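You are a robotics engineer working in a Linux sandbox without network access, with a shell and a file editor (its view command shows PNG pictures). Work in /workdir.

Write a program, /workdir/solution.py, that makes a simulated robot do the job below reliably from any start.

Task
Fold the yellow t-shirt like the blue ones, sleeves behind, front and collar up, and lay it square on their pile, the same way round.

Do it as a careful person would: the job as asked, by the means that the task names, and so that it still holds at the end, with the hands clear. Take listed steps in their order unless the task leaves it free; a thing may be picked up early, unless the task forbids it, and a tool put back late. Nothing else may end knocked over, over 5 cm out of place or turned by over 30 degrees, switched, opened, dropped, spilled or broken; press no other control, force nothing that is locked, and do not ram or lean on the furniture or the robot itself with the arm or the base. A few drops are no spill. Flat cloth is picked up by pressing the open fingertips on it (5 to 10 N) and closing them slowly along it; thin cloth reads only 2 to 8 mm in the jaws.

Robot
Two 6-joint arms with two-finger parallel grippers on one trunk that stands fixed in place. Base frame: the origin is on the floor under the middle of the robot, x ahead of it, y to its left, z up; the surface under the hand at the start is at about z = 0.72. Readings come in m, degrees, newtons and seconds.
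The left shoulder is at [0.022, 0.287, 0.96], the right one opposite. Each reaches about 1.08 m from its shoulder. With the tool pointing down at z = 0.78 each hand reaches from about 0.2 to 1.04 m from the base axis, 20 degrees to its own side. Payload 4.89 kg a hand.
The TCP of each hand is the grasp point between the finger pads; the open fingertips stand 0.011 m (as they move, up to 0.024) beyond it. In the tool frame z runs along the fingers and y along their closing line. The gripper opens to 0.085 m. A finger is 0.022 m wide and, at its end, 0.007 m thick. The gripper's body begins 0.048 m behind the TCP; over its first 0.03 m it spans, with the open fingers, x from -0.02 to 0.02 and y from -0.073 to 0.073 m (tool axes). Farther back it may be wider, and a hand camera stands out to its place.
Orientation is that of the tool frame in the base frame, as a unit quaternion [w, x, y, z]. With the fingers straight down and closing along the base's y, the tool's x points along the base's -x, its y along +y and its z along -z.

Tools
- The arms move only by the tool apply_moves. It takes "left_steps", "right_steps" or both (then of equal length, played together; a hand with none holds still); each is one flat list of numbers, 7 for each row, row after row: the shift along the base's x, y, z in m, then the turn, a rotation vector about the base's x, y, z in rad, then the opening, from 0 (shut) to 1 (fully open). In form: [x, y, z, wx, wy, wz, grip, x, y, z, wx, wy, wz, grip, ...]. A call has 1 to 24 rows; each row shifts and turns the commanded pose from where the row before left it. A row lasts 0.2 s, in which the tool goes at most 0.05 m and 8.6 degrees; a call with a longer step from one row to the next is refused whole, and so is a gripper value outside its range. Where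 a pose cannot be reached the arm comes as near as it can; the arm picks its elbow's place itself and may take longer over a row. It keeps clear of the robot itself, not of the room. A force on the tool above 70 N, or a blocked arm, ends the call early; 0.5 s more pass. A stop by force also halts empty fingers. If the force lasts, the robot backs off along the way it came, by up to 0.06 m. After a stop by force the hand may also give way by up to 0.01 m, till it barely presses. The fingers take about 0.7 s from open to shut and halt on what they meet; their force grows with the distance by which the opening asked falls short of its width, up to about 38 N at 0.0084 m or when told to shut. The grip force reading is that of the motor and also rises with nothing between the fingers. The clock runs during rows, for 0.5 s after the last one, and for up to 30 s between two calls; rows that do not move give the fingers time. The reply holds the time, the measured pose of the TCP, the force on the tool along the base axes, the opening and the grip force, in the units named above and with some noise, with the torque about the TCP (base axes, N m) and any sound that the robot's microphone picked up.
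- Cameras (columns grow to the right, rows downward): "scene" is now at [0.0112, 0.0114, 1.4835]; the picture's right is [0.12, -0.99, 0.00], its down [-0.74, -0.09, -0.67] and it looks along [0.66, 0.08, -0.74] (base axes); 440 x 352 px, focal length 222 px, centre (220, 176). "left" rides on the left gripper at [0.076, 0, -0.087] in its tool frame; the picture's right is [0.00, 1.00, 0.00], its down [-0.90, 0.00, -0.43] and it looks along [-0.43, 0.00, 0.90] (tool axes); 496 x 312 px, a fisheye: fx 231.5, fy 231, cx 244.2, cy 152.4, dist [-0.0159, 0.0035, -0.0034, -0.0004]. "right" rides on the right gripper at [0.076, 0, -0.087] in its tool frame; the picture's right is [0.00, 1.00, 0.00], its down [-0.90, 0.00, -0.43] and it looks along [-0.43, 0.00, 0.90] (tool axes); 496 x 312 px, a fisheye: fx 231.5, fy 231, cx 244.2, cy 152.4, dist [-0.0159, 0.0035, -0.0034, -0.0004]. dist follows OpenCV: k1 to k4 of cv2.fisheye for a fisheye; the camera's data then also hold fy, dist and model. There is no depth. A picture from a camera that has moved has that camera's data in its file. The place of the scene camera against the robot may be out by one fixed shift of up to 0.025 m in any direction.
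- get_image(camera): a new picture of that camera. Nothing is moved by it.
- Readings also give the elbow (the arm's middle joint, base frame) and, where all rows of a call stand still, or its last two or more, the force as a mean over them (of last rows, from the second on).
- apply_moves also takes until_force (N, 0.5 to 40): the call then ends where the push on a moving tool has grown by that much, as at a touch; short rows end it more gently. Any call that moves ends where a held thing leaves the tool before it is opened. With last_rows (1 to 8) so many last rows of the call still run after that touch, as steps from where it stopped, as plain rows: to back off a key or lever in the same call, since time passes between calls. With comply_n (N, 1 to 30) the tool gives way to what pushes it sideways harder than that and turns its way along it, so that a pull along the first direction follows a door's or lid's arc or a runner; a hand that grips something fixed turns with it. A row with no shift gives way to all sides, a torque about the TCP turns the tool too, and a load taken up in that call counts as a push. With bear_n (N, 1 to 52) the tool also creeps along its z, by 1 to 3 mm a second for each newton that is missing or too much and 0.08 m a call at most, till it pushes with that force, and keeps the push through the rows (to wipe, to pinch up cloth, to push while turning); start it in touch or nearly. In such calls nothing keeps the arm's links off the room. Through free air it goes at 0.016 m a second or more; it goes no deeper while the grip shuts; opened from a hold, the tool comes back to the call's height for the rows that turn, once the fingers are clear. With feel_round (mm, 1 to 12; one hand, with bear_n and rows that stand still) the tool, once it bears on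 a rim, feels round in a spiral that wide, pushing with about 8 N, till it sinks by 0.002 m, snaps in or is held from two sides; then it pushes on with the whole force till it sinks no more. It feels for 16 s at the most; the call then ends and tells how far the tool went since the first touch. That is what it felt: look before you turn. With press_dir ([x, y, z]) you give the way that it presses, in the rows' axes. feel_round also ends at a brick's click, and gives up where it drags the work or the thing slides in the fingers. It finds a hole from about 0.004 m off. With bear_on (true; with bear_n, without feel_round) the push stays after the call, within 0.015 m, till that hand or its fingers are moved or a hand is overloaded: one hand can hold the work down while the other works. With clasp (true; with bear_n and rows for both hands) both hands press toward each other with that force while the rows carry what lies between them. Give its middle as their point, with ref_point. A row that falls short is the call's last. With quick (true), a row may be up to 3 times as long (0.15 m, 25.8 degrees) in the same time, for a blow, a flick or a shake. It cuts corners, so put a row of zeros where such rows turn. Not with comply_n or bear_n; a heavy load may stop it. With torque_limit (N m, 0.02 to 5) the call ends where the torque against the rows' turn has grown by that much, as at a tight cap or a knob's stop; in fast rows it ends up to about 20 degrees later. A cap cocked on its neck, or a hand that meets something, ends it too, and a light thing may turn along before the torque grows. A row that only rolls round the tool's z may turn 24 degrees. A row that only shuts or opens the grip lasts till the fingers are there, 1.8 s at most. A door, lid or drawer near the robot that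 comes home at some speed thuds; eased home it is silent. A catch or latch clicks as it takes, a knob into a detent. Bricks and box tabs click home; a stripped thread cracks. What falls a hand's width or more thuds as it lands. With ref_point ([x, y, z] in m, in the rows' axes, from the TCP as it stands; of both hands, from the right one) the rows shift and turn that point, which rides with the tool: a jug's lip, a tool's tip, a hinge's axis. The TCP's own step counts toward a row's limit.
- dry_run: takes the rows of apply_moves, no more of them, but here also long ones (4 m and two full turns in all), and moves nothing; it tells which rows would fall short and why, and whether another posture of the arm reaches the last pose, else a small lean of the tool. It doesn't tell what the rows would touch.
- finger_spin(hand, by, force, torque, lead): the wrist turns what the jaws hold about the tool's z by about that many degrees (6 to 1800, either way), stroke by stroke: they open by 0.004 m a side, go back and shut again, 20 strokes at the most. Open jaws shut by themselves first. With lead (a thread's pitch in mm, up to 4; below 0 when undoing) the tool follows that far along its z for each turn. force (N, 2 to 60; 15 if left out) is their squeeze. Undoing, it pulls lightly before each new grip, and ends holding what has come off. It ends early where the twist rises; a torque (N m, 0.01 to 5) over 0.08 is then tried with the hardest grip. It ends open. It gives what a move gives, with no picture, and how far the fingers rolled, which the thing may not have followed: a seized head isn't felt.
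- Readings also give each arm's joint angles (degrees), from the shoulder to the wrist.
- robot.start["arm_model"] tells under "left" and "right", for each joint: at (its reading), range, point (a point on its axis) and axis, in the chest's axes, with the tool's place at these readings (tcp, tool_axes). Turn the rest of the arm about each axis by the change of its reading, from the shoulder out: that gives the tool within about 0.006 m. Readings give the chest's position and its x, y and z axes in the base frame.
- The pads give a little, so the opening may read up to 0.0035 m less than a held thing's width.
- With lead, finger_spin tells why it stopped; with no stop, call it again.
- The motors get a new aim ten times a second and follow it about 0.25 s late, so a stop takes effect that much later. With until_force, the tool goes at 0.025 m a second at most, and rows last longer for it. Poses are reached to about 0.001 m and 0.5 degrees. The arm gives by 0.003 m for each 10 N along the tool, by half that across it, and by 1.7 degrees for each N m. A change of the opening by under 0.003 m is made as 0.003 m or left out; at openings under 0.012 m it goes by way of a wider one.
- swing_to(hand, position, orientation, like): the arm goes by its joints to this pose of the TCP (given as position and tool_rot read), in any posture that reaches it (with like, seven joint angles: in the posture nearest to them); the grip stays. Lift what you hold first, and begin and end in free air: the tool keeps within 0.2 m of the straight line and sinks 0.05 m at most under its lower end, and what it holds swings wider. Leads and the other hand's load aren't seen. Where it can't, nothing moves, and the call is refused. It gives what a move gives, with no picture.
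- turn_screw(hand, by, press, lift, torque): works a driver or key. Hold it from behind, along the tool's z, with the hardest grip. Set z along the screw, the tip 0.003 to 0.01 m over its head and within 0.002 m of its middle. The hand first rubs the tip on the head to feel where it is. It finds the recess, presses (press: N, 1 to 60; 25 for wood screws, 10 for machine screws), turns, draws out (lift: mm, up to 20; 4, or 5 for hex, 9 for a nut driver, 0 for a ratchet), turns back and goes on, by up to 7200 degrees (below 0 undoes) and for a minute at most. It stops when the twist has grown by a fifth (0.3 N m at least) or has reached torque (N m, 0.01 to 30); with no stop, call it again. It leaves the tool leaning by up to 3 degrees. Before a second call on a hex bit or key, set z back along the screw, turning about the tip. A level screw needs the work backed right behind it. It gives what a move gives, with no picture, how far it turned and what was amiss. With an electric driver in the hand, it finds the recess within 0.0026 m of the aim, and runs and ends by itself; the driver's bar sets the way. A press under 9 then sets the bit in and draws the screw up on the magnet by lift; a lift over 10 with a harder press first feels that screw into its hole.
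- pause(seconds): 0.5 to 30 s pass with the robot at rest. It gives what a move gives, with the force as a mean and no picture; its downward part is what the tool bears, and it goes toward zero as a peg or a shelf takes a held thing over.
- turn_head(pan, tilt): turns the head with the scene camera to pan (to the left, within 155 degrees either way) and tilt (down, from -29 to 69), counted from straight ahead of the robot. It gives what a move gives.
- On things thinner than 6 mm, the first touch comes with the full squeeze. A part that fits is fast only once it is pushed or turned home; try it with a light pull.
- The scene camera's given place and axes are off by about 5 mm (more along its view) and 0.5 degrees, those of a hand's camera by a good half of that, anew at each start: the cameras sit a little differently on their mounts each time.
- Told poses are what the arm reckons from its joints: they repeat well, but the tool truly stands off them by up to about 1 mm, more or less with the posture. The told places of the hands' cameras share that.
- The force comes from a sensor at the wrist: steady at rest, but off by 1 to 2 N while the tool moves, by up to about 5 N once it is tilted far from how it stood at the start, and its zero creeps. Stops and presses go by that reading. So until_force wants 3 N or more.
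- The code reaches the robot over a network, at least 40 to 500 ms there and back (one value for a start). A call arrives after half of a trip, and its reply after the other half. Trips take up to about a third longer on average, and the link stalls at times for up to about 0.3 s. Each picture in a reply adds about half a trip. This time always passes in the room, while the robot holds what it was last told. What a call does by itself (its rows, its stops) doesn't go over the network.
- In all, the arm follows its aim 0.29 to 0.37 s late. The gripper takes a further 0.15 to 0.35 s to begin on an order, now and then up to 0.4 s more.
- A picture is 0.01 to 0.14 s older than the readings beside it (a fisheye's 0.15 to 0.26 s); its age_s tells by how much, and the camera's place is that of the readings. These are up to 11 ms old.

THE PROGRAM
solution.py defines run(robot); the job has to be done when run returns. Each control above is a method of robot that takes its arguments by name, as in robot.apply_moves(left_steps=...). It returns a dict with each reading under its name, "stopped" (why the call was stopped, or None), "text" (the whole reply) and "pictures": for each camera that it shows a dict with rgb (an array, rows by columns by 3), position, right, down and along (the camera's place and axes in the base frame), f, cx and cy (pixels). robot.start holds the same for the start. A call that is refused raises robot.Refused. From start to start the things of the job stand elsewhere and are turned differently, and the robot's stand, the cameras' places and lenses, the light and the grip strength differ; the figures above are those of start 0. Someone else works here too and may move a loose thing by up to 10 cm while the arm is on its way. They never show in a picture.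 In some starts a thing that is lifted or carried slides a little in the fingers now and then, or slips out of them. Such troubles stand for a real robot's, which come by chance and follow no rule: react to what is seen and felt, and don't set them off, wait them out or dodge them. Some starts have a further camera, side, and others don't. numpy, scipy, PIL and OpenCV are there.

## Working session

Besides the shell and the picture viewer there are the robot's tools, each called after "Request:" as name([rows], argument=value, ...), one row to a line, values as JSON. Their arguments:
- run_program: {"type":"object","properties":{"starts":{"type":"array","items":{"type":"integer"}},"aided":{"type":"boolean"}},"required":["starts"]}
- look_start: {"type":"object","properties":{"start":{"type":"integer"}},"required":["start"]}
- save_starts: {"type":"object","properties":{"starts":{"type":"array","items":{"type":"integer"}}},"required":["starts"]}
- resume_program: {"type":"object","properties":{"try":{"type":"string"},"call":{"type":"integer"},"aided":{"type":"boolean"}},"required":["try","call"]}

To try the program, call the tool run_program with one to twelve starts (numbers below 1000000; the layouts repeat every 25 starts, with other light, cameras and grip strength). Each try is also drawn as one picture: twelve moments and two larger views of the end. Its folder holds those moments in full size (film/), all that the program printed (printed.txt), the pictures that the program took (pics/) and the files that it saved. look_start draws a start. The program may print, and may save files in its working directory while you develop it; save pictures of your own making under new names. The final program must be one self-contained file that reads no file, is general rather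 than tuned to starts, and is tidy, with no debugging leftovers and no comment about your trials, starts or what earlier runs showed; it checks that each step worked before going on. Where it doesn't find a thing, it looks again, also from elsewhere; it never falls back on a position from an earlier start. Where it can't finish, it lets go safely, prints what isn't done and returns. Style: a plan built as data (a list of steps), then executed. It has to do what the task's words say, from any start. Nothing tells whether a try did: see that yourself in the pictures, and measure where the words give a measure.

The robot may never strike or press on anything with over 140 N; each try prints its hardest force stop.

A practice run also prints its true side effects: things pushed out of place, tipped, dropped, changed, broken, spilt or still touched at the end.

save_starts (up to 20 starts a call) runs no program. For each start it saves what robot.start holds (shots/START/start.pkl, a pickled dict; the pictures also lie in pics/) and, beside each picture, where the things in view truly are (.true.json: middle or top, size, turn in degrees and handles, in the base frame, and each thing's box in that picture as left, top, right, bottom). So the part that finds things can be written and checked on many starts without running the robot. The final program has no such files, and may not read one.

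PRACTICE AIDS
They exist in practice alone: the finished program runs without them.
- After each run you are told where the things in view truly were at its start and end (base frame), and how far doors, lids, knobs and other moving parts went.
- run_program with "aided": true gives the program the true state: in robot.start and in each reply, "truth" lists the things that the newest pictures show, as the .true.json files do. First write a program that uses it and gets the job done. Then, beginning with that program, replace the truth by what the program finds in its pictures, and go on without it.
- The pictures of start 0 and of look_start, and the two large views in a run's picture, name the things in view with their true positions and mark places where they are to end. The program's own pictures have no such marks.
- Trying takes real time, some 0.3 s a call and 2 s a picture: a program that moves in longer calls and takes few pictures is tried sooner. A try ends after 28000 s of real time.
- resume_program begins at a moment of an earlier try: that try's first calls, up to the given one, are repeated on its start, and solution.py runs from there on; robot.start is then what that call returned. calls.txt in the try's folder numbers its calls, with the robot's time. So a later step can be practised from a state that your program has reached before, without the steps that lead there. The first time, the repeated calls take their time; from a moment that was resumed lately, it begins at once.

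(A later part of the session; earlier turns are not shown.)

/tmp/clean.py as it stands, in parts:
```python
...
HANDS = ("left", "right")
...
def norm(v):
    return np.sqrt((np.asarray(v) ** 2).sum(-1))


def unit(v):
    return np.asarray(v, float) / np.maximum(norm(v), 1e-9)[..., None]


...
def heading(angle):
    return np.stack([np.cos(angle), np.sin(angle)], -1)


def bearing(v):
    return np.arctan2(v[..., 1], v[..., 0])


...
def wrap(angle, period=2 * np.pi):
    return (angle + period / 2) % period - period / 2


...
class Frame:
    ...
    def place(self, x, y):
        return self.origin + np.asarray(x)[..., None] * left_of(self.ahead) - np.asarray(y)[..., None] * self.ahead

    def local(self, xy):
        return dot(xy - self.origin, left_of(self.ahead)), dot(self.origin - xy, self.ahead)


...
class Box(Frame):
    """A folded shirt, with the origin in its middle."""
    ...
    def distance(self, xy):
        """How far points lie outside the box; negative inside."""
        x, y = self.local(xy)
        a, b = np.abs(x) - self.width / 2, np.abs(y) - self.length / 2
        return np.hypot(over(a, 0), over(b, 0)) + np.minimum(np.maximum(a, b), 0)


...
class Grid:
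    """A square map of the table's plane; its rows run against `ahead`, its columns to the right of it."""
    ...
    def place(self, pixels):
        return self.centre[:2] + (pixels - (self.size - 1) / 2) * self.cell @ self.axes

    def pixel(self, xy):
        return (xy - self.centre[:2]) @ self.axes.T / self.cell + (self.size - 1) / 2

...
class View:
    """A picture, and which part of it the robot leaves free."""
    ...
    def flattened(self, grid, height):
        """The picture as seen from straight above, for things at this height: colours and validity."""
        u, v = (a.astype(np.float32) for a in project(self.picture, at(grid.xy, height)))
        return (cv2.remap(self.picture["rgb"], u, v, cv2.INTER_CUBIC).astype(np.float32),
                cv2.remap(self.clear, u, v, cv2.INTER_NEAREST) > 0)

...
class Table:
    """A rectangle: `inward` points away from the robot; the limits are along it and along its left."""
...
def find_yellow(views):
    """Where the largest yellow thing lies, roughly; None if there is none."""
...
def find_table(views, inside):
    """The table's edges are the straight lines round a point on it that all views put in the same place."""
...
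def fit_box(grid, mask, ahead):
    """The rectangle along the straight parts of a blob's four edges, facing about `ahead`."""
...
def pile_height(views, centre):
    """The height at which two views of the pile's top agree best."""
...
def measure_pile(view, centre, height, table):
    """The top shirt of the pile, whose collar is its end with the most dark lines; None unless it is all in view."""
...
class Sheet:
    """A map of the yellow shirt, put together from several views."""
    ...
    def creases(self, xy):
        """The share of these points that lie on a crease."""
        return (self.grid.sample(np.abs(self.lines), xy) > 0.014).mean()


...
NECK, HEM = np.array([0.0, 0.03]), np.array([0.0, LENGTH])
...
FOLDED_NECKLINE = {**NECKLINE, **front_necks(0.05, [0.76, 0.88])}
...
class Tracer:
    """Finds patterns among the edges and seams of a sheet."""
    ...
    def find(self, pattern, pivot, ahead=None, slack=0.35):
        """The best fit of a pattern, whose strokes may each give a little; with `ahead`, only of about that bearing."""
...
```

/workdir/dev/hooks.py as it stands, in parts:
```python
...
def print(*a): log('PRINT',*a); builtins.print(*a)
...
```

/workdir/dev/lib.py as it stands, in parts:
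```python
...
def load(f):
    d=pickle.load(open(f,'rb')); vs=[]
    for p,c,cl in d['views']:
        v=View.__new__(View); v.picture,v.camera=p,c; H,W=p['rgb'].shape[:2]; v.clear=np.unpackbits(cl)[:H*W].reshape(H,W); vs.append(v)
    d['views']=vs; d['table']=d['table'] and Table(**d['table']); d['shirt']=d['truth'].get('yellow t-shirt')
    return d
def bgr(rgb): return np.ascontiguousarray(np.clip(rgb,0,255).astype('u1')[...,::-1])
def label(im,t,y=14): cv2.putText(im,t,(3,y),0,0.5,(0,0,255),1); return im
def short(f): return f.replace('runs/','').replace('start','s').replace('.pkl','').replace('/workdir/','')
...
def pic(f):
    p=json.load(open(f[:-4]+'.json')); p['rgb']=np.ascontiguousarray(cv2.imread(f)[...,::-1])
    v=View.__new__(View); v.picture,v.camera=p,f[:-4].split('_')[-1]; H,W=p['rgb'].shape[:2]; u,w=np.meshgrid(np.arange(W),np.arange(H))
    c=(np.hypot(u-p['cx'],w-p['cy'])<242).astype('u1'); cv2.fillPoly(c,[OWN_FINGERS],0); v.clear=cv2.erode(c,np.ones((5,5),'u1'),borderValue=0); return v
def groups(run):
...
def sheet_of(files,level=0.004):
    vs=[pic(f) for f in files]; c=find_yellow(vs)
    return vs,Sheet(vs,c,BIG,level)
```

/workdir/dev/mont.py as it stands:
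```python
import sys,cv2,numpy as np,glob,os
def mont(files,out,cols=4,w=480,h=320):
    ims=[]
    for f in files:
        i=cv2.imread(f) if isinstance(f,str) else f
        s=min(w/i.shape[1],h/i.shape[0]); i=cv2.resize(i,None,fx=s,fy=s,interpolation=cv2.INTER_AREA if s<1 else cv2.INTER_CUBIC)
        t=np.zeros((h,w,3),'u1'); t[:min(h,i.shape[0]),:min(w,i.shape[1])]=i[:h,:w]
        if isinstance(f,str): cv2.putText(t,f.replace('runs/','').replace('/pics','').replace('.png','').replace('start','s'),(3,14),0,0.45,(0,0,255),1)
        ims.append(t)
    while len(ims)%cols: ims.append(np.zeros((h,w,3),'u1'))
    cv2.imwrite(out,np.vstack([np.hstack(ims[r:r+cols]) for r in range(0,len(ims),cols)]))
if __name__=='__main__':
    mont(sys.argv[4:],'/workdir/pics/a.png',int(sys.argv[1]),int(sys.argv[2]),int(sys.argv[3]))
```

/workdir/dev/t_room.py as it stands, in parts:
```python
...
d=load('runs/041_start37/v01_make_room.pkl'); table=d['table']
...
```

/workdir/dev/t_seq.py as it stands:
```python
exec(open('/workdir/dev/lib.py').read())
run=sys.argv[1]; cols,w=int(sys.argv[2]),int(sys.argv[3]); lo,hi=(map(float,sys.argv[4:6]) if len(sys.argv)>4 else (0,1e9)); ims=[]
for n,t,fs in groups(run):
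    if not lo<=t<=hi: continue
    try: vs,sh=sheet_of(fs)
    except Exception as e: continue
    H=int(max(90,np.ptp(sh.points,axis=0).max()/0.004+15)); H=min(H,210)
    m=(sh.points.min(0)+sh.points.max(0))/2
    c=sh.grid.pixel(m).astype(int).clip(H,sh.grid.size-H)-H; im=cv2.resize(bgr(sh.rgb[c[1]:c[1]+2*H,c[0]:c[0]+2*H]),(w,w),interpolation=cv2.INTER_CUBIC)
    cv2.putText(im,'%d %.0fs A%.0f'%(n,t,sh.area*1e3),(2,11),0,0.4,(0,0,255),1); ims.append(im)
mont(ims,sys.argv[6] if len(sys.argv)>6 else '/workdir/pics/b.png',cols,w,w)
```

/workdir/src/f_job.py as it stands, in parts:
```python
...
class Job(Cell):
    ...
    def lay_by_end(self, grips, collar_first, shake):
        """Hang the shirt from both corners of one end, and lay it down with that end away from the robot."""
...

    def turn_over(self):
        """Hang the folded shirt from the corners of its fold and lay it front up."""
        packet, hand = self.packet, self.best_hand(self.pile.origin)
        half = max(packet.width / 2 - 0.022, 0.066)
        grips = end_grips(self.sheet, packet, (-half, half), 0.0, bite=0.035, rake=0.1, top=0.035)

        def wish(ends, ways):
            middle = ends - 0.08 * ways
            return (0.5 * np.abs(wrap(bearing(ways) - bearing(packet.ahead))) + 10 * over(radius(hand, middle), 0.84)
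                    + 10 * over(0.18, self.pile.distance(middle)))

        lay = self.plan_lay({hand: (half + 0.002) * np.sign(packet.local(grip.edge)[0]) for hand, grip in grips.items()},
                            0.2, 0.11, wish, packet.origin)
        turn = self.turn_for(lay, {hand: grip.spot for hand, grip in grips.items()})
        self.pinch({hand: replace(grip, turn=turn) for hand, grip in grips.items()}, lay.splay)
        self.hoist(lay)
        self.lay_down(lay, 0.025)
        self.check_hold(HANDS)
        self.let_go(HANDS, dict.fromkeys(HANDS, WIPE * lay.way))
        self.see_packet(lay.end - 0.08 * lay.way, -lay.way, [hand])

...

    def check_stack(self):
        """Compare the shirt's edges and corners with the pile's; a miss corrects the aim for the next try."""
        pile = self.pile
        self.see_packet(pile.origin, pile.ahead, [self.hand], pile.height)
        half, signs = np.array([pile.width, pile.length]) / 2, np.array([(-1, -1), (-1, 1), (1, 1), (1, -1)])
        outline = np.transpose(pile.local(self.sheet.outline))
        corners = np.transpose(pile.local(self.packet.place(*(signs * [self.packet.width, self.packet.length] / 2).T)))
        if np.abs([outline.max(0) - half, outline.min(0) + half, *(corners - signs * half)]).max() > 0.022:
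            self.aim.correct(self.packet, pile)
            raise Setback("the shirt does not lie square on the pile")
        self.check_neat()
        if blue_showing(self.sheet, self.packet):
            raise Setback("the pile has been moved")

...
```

View /workdir/pics/a.png

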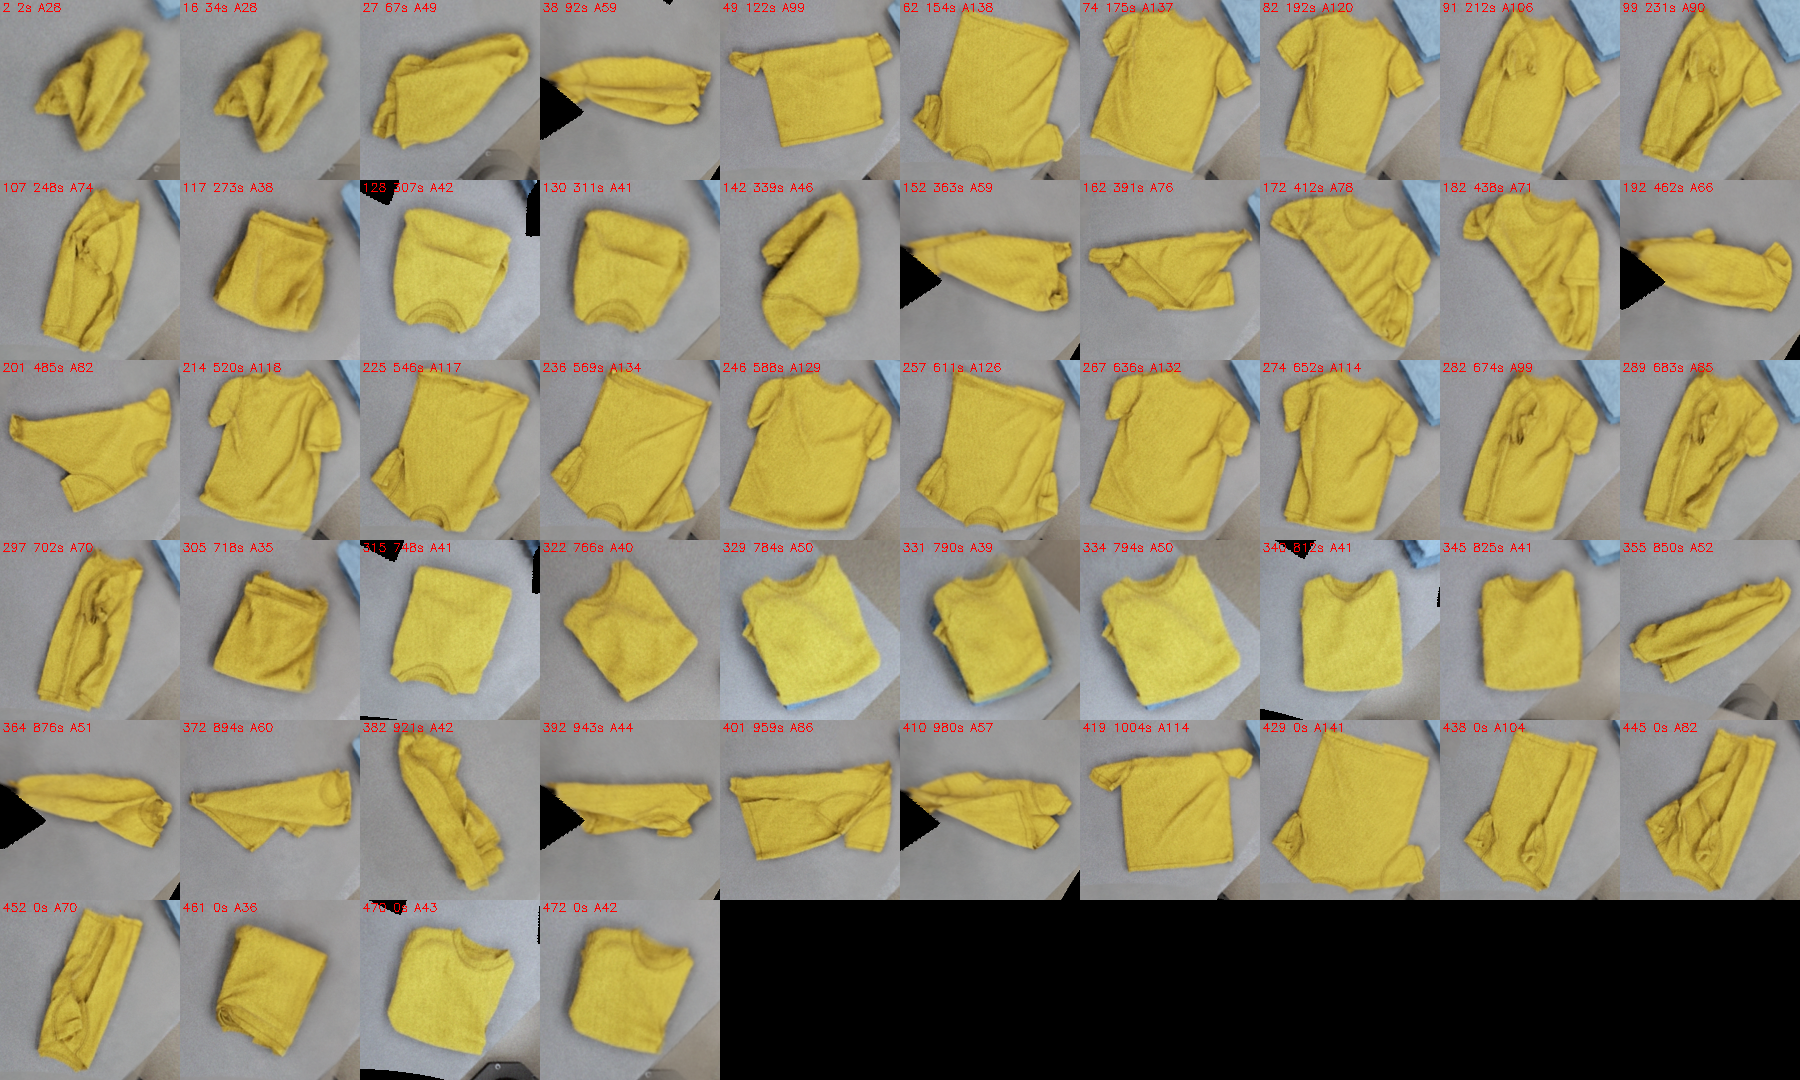

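View /workdir/pics/b.png

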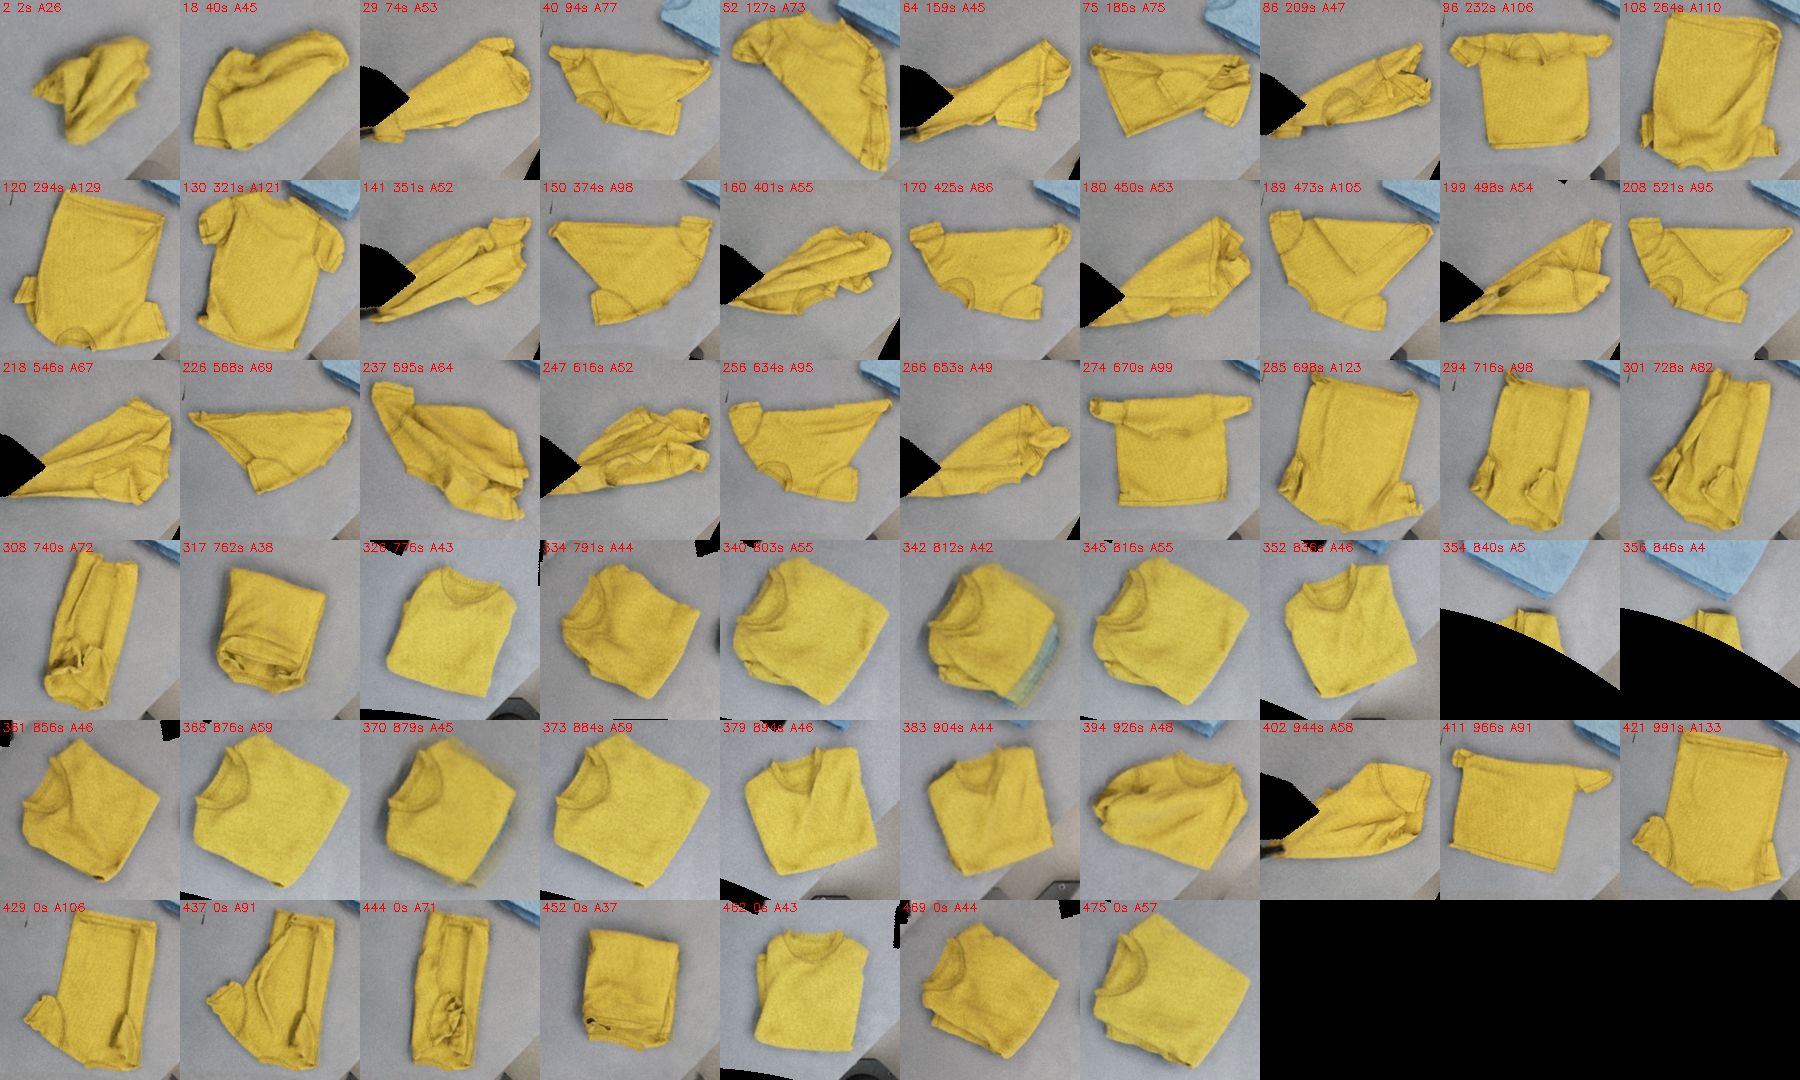

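```bash
cd /workdir && python3 dev/t_seq.py runs/044_start104 8 220 0 1e9 pics/a.png;  python3 dev/t_seq.py runs/044_start103 8 220 0 1e9 pics/b.png; sed -n '20,85p' runs/044_start104/calls.txt | awk '{printf "%s:%s:%s  ",$1,$2,substr($4,1,3)}'; echo; cat runs/044_start104/printed.txt; ls runs/044_start104/film;  sed -n '1,60p' runs/044_start103/calls.txt | awk '{printf "%s:%s:%s  ",$1,$2,substr($4,1,3)}'; python3 - <<'EOF'
import cv2,numpy as np
a,b=cv2.imread('/workdir/pics/a.png'),cv2.imread('/workdir/pics/b.png'); cv2.imwrite('/workdir/pics/a.png',np.vstack([a,b]))
EOF
```

```text
20:46.9:app  21:49.7:app  22:49.8:get  23:52.1:app  24:54.1:app  25:55.9:app  26:60.3:app  27:63.4:app  28:67.3:app  29:70.6:app  30:70.7:get  31:70.9:get  32:74.2:app  33:75.8:app  34:77.5:app  35:80.0:app  36:85.0:app  37:89.4:app  38:93.2:app  39:93.3:get  40:93.5:get  41:97.4:app  42:99.1:app  43:100.9:app  44:103.3:app  45:105.2:app  46:107.2:app  47:109.1:app  48:110.1:app  49:112.3:app  50:112.4:get  51:112.6:get  52:115.1:app  53:115.2:get  54:119.8:app  55:121.5:app  56:123.2:app  57:125.1:app  58:127.3:app  59:130.1:app  60:130.2:get  61:130.3:get  62:132.8:app  63:132.9:get  64:137.5:app  65:139.2:app  66:140.9:app  67:143.4:app  68:145.2:app  69:147.1:app  70:149.1:app  71:150.1:app  72:152.3:app  73:152.4:get  74:152.6:get  75:155.0:app  76:155.2:get  77:160.1:app  78:161.8:app  79:163.6:app  80:166.0:app  81:170.2:app  82:174.7:app  83:178.6:app  84:178.7:get  85:178.8:get  
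Could not spread the shirt out: the right hand did not get where it was sent.
Could not spread the shirt out: the right hand did not get where it was sent.
Could not spread the shirt out: the right hand did not get where it was sent.
The yellow shirt lies folded on the pile.
00_0s.png
01_22s.png
02_42s.png
03_63s.png
04_85s.png
05_105s.png
06_127s.png
07_155s.png
08_186s.png
09_220s.png
10_261s.png
11_291s.png
1:2.1:app  2:2.2:get  3:2.6:get  4:7.0:app  5:7.2:get  6:8.8:app  7:8.9:get  8:13.2:app  9:15.7:app  10:17.4:app  11:21.6:app  12:25.9:app  13:29.5:app  14:29.6:get  15:29.8:get  16:32.8:app  17:34.7:app  18:37.1:app  19:41.8:app  20:46.3:app  21:49.2:app  22:49.4:get  23:51.5:app  24:53.4:app  25:55.2:app  26:59.3:app  27:61.9:app  28:65.8:app  29:68.8:app  30:68.9:get  31:69.1:get  32:73.2:app  33:74.9:app  34:76.6:app  35:78.9:app  36:83.2:app  37:85.1:app  38:89.5:app  39:93.3:app  40:93.5:get  41:93.7:get  42:97.5:app  43:99.3:app  44:101.0:app  45:103.3:app  46:105.0:app  47:107.0:app  48:108.9:app  49:109.8:app  50:111.9:app  51:112.1:get  52:112.3:get  53:114.7:app  54:114.9:get  55:119.5:app  56:121.2:app  57:122.9:app  58:125.2:app  59:130.4:app  60:132.2:app  
```

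View /workdir/pics/a.png

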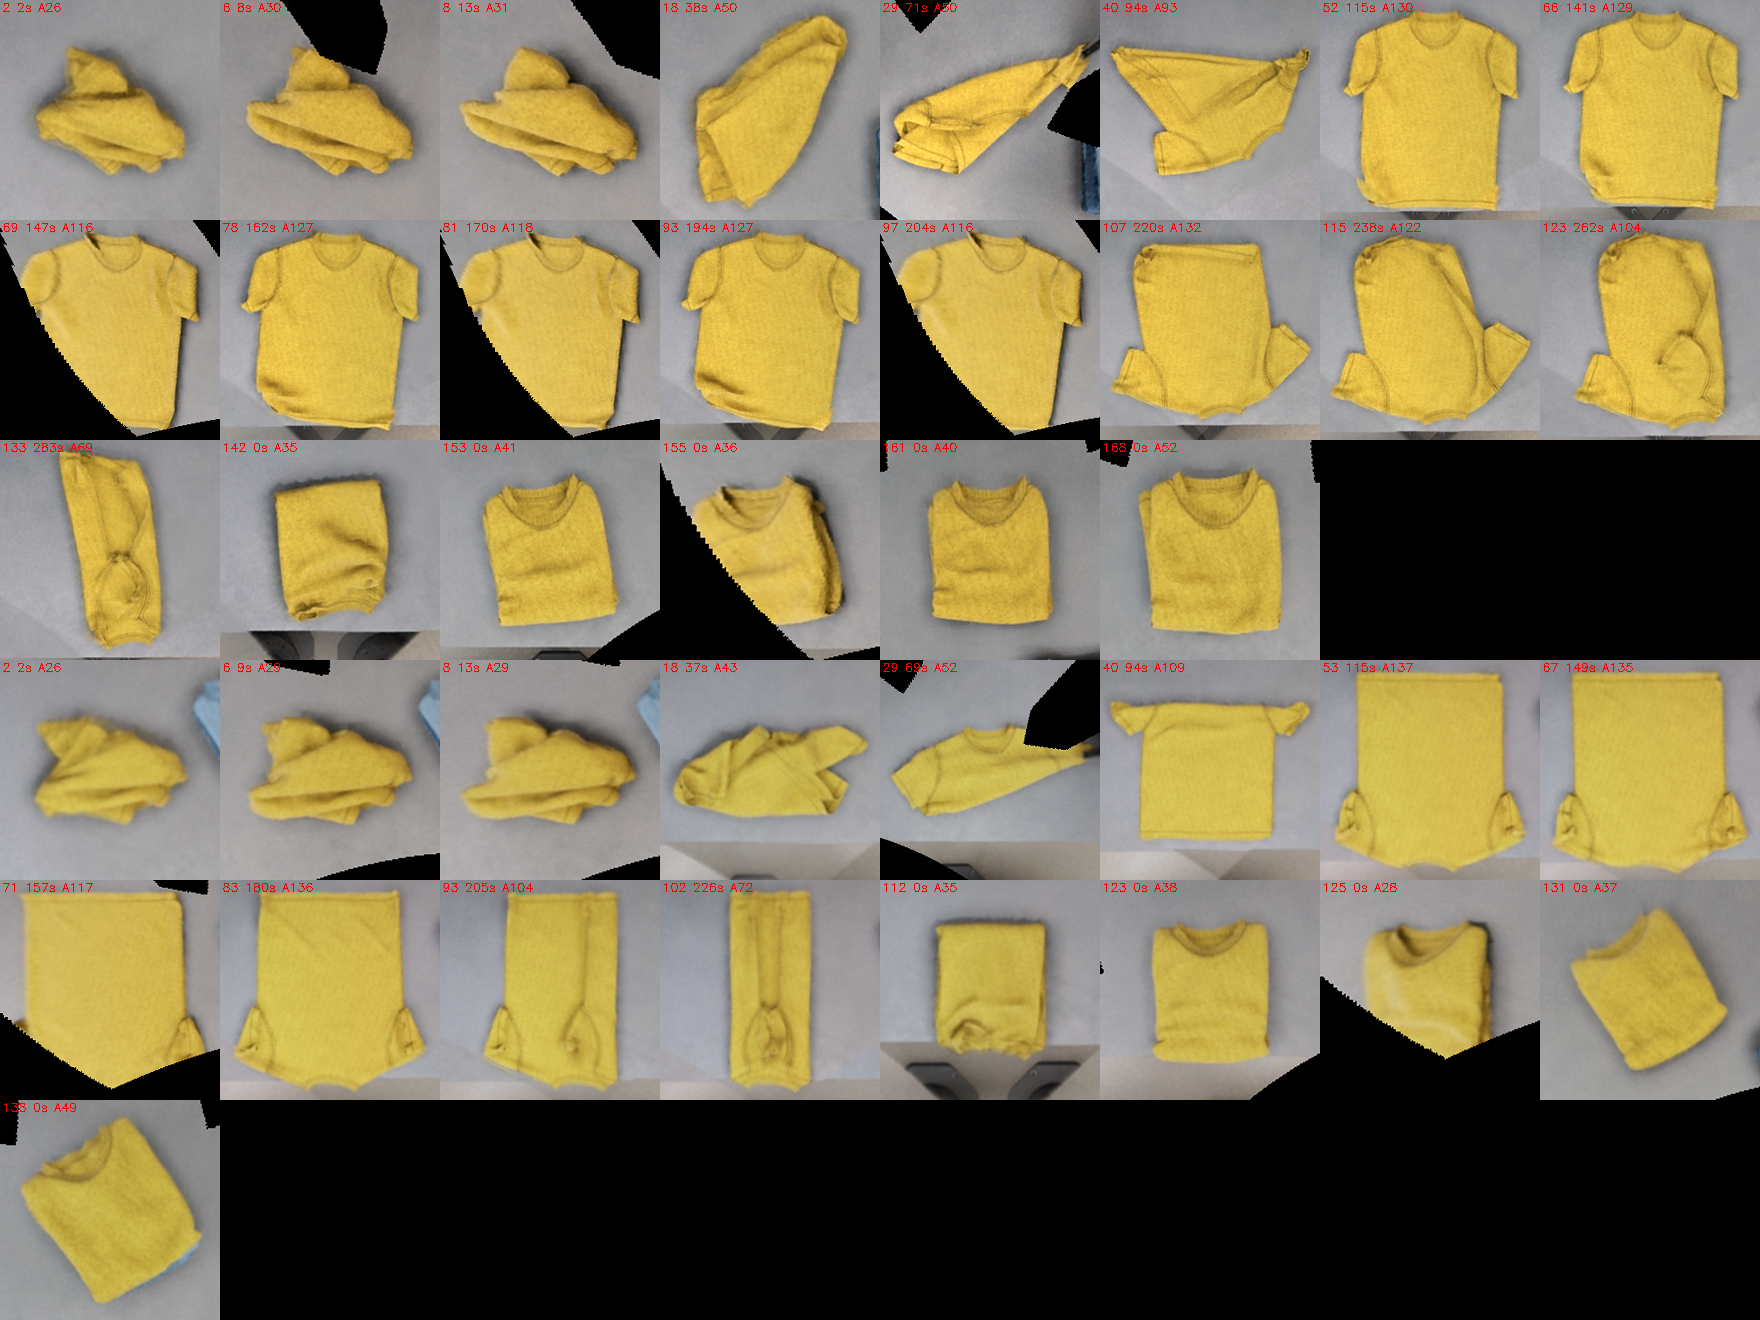

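View /workdir/runs/044_start104/film.png

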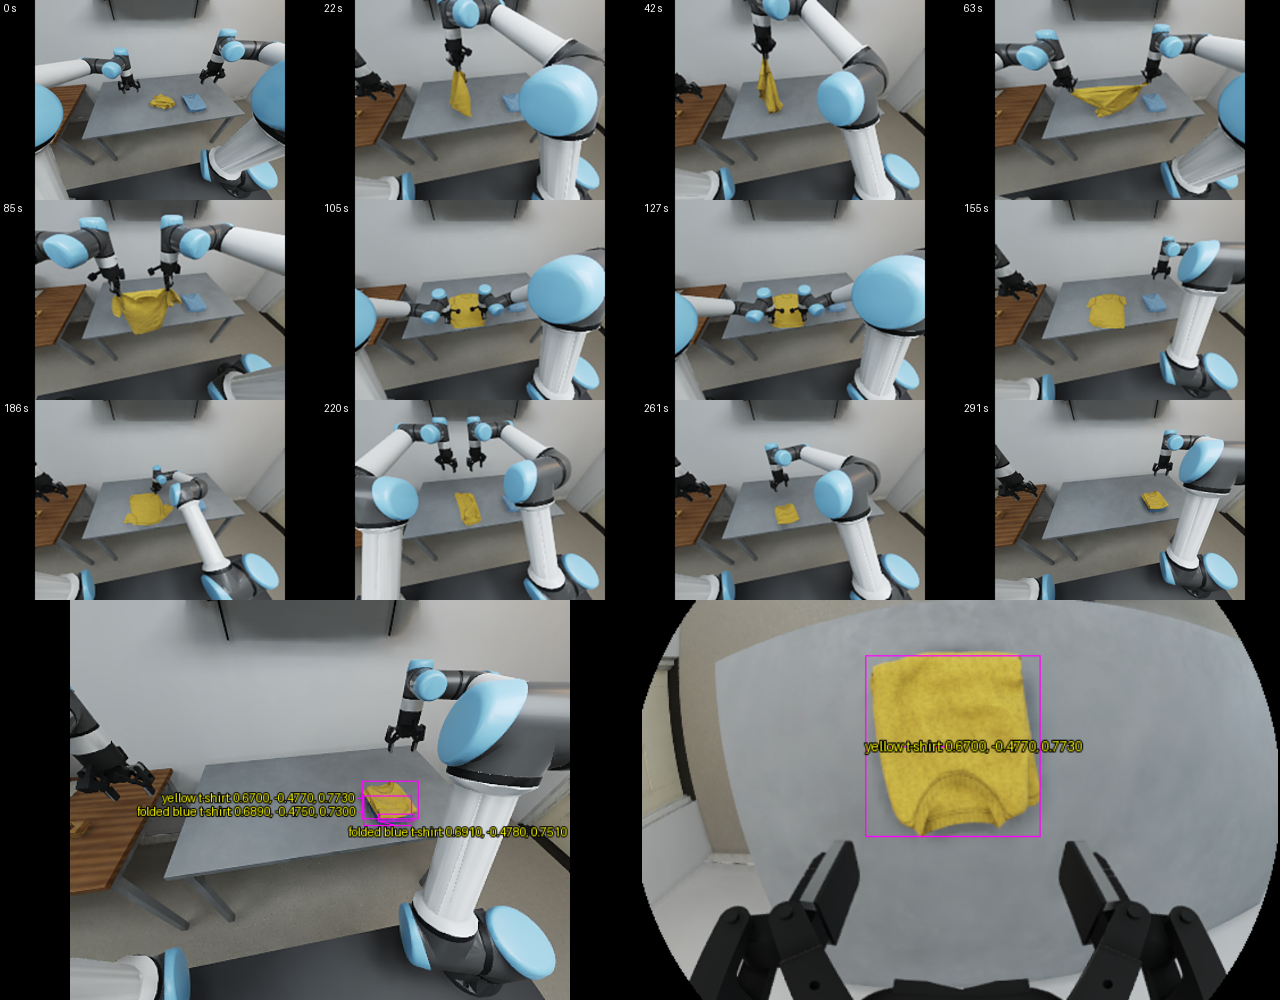

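Request:
save_starts(starts=[103,104,107,110])

```text
shots/103: start.pkl, pics/000_scene.true.json, pics/000_right.true.json, pics/000_left.true.json, pics/000_side.true.json
shots/104: start.pkl, pics/000_scene.true.json, pics/000_right.true.json, pics/000_left.true.json
shots/107: start.pkl, pics/000_scene.true.json, pics/000_right.true.json, pics/000_left.true.json
shots/110: start.pkl, pics/000_scene.true.json, pics/000_right.true.json, pics/000_left.true.json
```

```bash
cd /workdir && cat > dev/t_edge.py <<'EOF'
exec(open('/workdir/dev/lib.py').read())
ims=[]
def strip(views,table,centre,name):
    c=centre-(centre@table.inward-table.near)*table.inward
    g=Grid(c,.25,.001,table.inward)
    for v in views[:2]:
        rgb,ok=v.flattened(g,0.0); im=bgr(rgb*ok[...,None])[200:300]; im[50,::6]=(0,0,255); ims.append(label(im,name))
for s,n in ((103,53),(104,52)):
    st=pickle.load(open(f'/workdir/shots/{s}/start.pkl','rb')); run=f'/workdir/runs/044_start{s}'
    first=[View(st['pictures'][c],c,st) for c in ('scene',*HANDS)]; G=groups(run); close=[pic(f) for f in G[0][2]]
    heap=find_yellow(first); t=find_table(first+close,heap); print(s,t)
    vs,sh=sheet_of([g for g in G if g[0]==n][0][2]); strip(vs,t,sh.centre,str(s))
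for r in sorted(glob.glob('/workdir/runs/041_*'))+sorted(glob.glob('/workdir/runs/043_*'))[:4]:
    f=glob.glob(r+'/v*lay_by_end.pkl')
    if f: d=load(f[0]); strip(d['views'][:1],d['table'],d['centre'],short(r))
while len(ims)%3: ims.append(ims[0]*0)
cv2.imwrite('/workdir/pics/a.png',np.vstack([np.hstack(ims[i:i+3]) for i in range(0,len(ims),3)]))
EOF
python3 dev/t_edge.py
```

```text
103 Table(inward=array([1.   , 0.005]), near=np.float64(0.5727300195356425), far=np.float64(1.3177300195356427), right=np.float64(-0.7504213671807557), left=np.float64(0.6495786328192453))
104 Table(inward=array([ 1.   , -0.002]), near=np.float64(0.46980979284048363), far=np.float64(1.2098097928404838), right=np.float64(-0.8946442076944362), left=np.float64(0.5053557923055648))
```

View /workdir/pics/a.png

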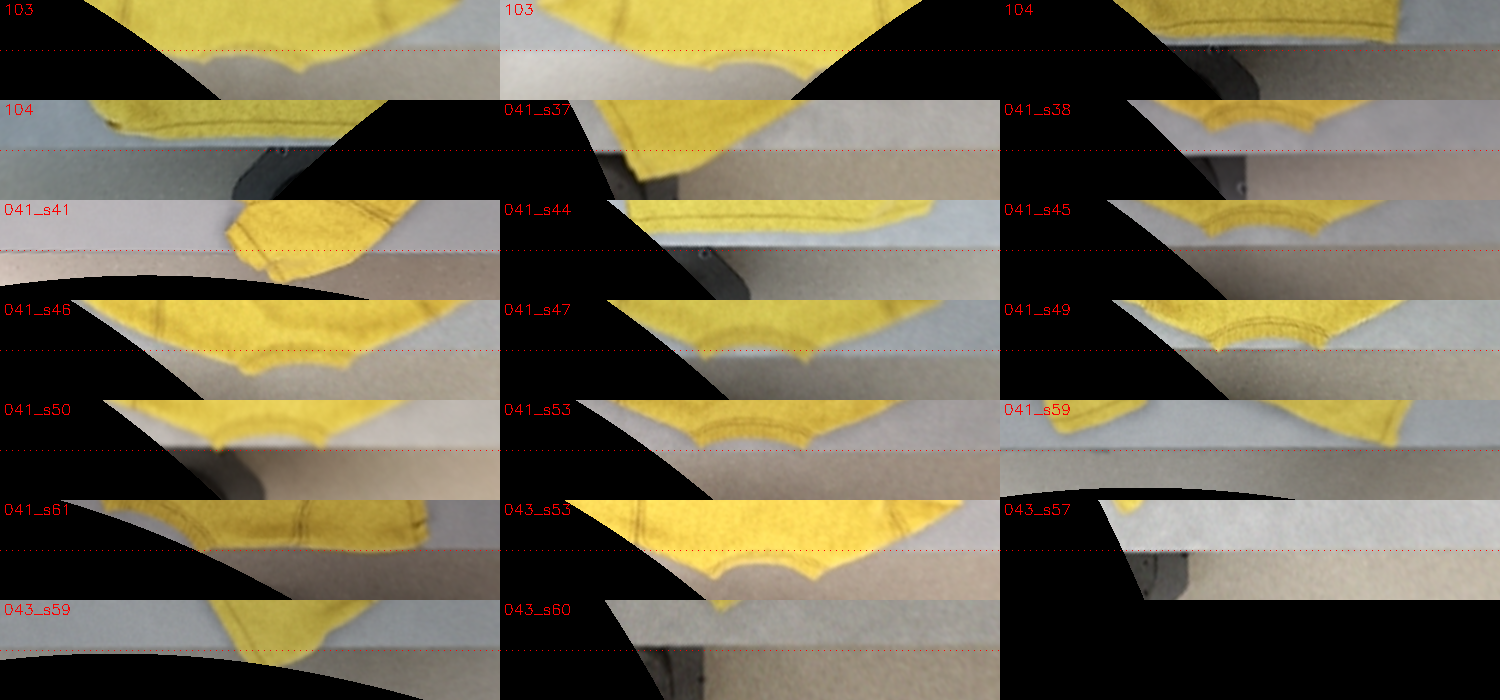

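```bash
cd /workdir && cat > /tmp/p.py <<'EOF'
exec(open('/workdir/dev/lib.py').read())
ims=[]
for s,x,y,yaw in ((107,.907,.127,-30),(110,.893,.096,-52),(103,.873,-.351,-59),(111,.875,-.227,-67),(105,.783,-.518,-63)):
    run=f'/workdir/runs/044_start{s}'; G=groups(run); P=Box(np.array([x,y]),heading(np.radians(yaw+90)),.189,.229)
    near=lambda g:len(g[2])==1 and norm(np.array(json.load(open(g[2][0][:-4]+'.json'))['position'][:2])-P.origin)<0.2
    first=[pic(g[2][0]) for g in G[1:3]]; h=pile_height(first,P.origin); print(s,'height',round(h,3))
    for g in [G[2],G[-3]]:
        v=pic(g[2][0])
        for hh in (h,0.042):
            m=measure_pile(v,P.origin,hh,Table(np.array([1.,0]),-5,5,-5,5))
            if m: print('  ',g[0],'h%.3f'%hh,np.round(np.array(P.local(m.origin))*1e3),'%.1f'%np.degrees(wrap(bearing(m.ahead)-bearing(P.ahead),np.pi)),'%.3f %.3f'%(m.width,m.length),'cam',np.round(np.array(P.local(np.array(v.picture['position'][:2])))*1e3),round(v.picture['position'][2]-.72,2))
    gr=Grid(P.origin,.16,.001,P.ahead); im=bgr(v.flattened(gr,.042)[0]); cv2.polylines(im,[np.round(gr.pixel(P.place(np.array([-1,1,1,-1])*.0945,np.array([-1,-1,1,1])*.1145))).astype('i4')],True,(0,0,255),1); ims.append(label(im,str(s)))
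cv2.imwrite('/workdir/pics/a.png',np.hstack(ims))
EOF
python3 /tmp/p.py; cat > dev/t_crease.py <<'EOF'
exec(open('/workdir/dev/lib.py').read())
for r in sys.argv[1:]:
    line=''
    for f in sorted(glob.glob(r+'/v*.pkl')):
        tag=f.split('/')[-1][4:-4]
        if tag not in('turn_over','line_up','check_stack'): continue
        d=load(f); sh=Sheet(d['views'],d['centre'],d['table'],d['level']); c=Tracer(sh).find(FOLDED_NECKLINE,NECK); 
        t=d['shirt']; ah=unit(np.array(t['neck'][:2])-sh.centre); b=fit_box(sh.grid,sh.mask,ah); y=b.local(sh.outline)[1]; b=replace(b,origin=b.place(0,(y.min()+y.max())/2),length=np.ptp(y))
        top = b.place(*np.meshgrid(np.linspace(-0.07, 0.07, 30), np.linspace(-0.02, 0.09, 24)))
        line+=' %s%s c%.3f n%+.0f o%.0f z%.0f'%('| ' if tag=='turn_over' else '',tag[0].upper(),sh.creases(top),b.local(np.array(t['neck'][:2]))[0]*1e3,b.distance(sh.outline).max()*1e3,t['top_z']*1e3-720-42*(tag=='check_stack'))
    if line: print(short(r),line)
EOF
python3 dev/t_crease.py runs/039_* runs/04[0-3]_*
```

```text
107 height 0.024
   8 h0.024 [14. -3.] -0.8 0.197 0.232 cam [134.  26.] 0.38
   8 h0.042 [19. -1.] -0.5 0.186 0.221 cam [134.  26.] 0.38
   464 h0.024 [ 5. -1.] 0.2 0.203 0.231 cam [119.  21.] 0.38
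   464 h0.042 [11. -0.] -0.3 0.192 0.219 cam [119.  21.] 0.38
110 height 0.036
   8 h0.036 [22.  9.] 2.3 0.196 0.232 cam [120.  72.] 0.38
   8 h0.042 [24. 10.] 2.0 0.193 0.229 cam [120.  72.] 0.38
   110 h0.036 [7. 5.] -0.3 0.201 0.234 cam [123.  68.] 0.38
   110 h0.042 [9. 6.] -0.2 0.197 0.230 cam [123.  68.] 0.38
103 height 0.03
   8 h0.030 [7. 5.] -1.1 0.193 0.235 cam [48. 84.] 0.38
   8 h0.042 [8. 7.] -1.1 0.187 0.227 cam [48. 84.] 0.38
   125 h0.030 [8. 4.] -1.3 0.193 0.234 cam [42. 76.] 0.38
   125 h0.042 [9. 6.] -0.9 0.187 0.226 cam [42. 76.] 0.38
111 height 0.042
   8 h0.042 [0. 1.] -0.3 0.187 0.230 cam [12. 87.] 0.38
   8 h0.042 [0. 1.] -0.3 0.187 0.230 cam [12. 87.] 0.38
   105 h0.042 [1. 0.] -0.4 0.187 0.230 cam [14. 80.] 0.38
   105 h0.042 [1. 0.] -0.4 0.187 0.230 cam [14. 80.] 0.38
105 height 0.033
   8 h0.033 [1. 1.] -1.2 0.189 0.228 cam [35. 47.] 0.38
   8 h0.042 [2. 2.] -1.8 0.184 0.223 cam [35. 47.] 0.38
041_s38  | T c0.000 n+2 o1 z39 L c0.004 n+6 o2 z38 C c0.006 n+2 o1 z38
041_s41  | T c0.004 n-10 o4 z36 L c0.018 n-10 o3 z35 C c0.000 n-15 o6 z35
041_s44  | T c0.006 n-6 o4 z44 L c0.001 n-7 o3 z46 C c0.000 n-14 o4 z37
041_s45  | T c0.001 n+3 o4 z37 L c0.006 n+2 o3 z34 C c0.003 n-6 o4 z33
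041_s46  | T c0.000 n+15 o5 z38 L c0.000 n+12 o4 z36 C c0.003 n+8 o8 z34
041_s47  | T c0.001 n+15 o6 z43 L c0.000 n+14 o3 z39 | T c0.025 n+18 o7 z46
041_s49  | T c0.006 n-15 o2 z38 L c0.001 n-16 o2 z38 C c0.000 n-20 o6 z34
041_s50  | T c0.000 n+0 o2 z40 L c0.000 n-0 o3 z42 L c0.001 n-2 o4 z44 C c0.000 n-10 o10 z42
041_s59  | T c0.033 n+8 o4 z43
041_s61  | T c0.022 n-2 o5 z34 L c0.001 n+1 o4 z35 C c0.006 n-4 o2 z39
042_s57  | T c0.000 n+8 o10 z43
042_s59  | T c0.001 n+1 o17 z38 | T c0.000 n-3 o4 z43
042_s60  | T c0.004 n-17 o4 z40 | T c0.004 n+9 o15 z45
042_s62  | T c0.042 n+5 o7 z42
042_s66  | T c0.000 n+9 o13 z39 L c0.069 n+5 o15 z39 C c0.006 n+4 o5 z33
042_s71  | T c0.003 n+3 o3 z36 L c0.003 n+4 o3 z36 C c0.000 n-7 o10 z34
042_s82  | T c0.024 n-0 o7 z39 L c0.003 n+0 o5 z38 C c0.000 n-0 o7 z34
042_s84  | T c0.000 n+19 o8 z41 L c0.017 n+17 o8 z43 C c0.000 n+14 o4 z35
042_s85  | T c0.024 n+11 o4 z38
042_s86  | T c0.015 n+5 o5 z37 L c0.008 n+1 o5 z36 L c0.006 n+3 o3 z35 C c0.000 n+2 o3 z35
042_s87  | T c0.000 n-1 o8 z38 | T c0.000 n+9 o17 z39
043_s53  | T c0.008 n-1 o4 z37 L c0.007 n-1 o4 z37 C c0.000 n-6 o12 z37
043_s57  | T c0.000 n-16 o8 z44 L c0.004 n-11 o8 z45 C c0.000 n-15 o8 z45 L c0.006 n-13 o7 z40 C c0.000 n-10 o15 z43 L c0.006 n-10 o8 z40 C c0.000 n-9 o14 z40 L c0.007 n-12 o8 z39 C c0.001 n-10 o12 z40 L c0.001 n-13 o6 z37
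043_s59  | T c0.000 n+3 o4 z39 L c0.000 n+4 o3 z37 C c0.000 n-1 o1 z32
043_s66  | T c0.007 n-6 o9 z42 L c0.032 n-5 o8 z40 C c0.004 n-18 o7 z35
043_s78  | T c0.019 n+6 o6 z37 L c0.001 n+7 o8 z35 C c0.001 n+9 o6 z38 L c0.000 n+7 o7 z33 L c0.000 n+7 o6 z32 L c0.000 n+6 o5 z32
043_s84  | T c0.000 n+15 o3 z38 L c0.010 n+15 o3 z38 C c0.000 n+11 o1 z35
043_s85  | T c0.000 n-13 o13 z39 L c0.004 n-5 o14 z41 C c0.000 n-7 o10 z36
043_s86  | T c0.004 n-13 o18 z43
043_s87  | T c0.003 n-4 o14 z42 L c0.004 n-8 o5 z45 C c0.021 n-12 o32 z37
043_s91  | T c0.010 n+7 o9 z43 L c0.037 n+5 o9 z40 C c0.004 n+7 o10 z37 L c0.003 n+6 o11 z37 C c0.000 n+2 o9 z33
```

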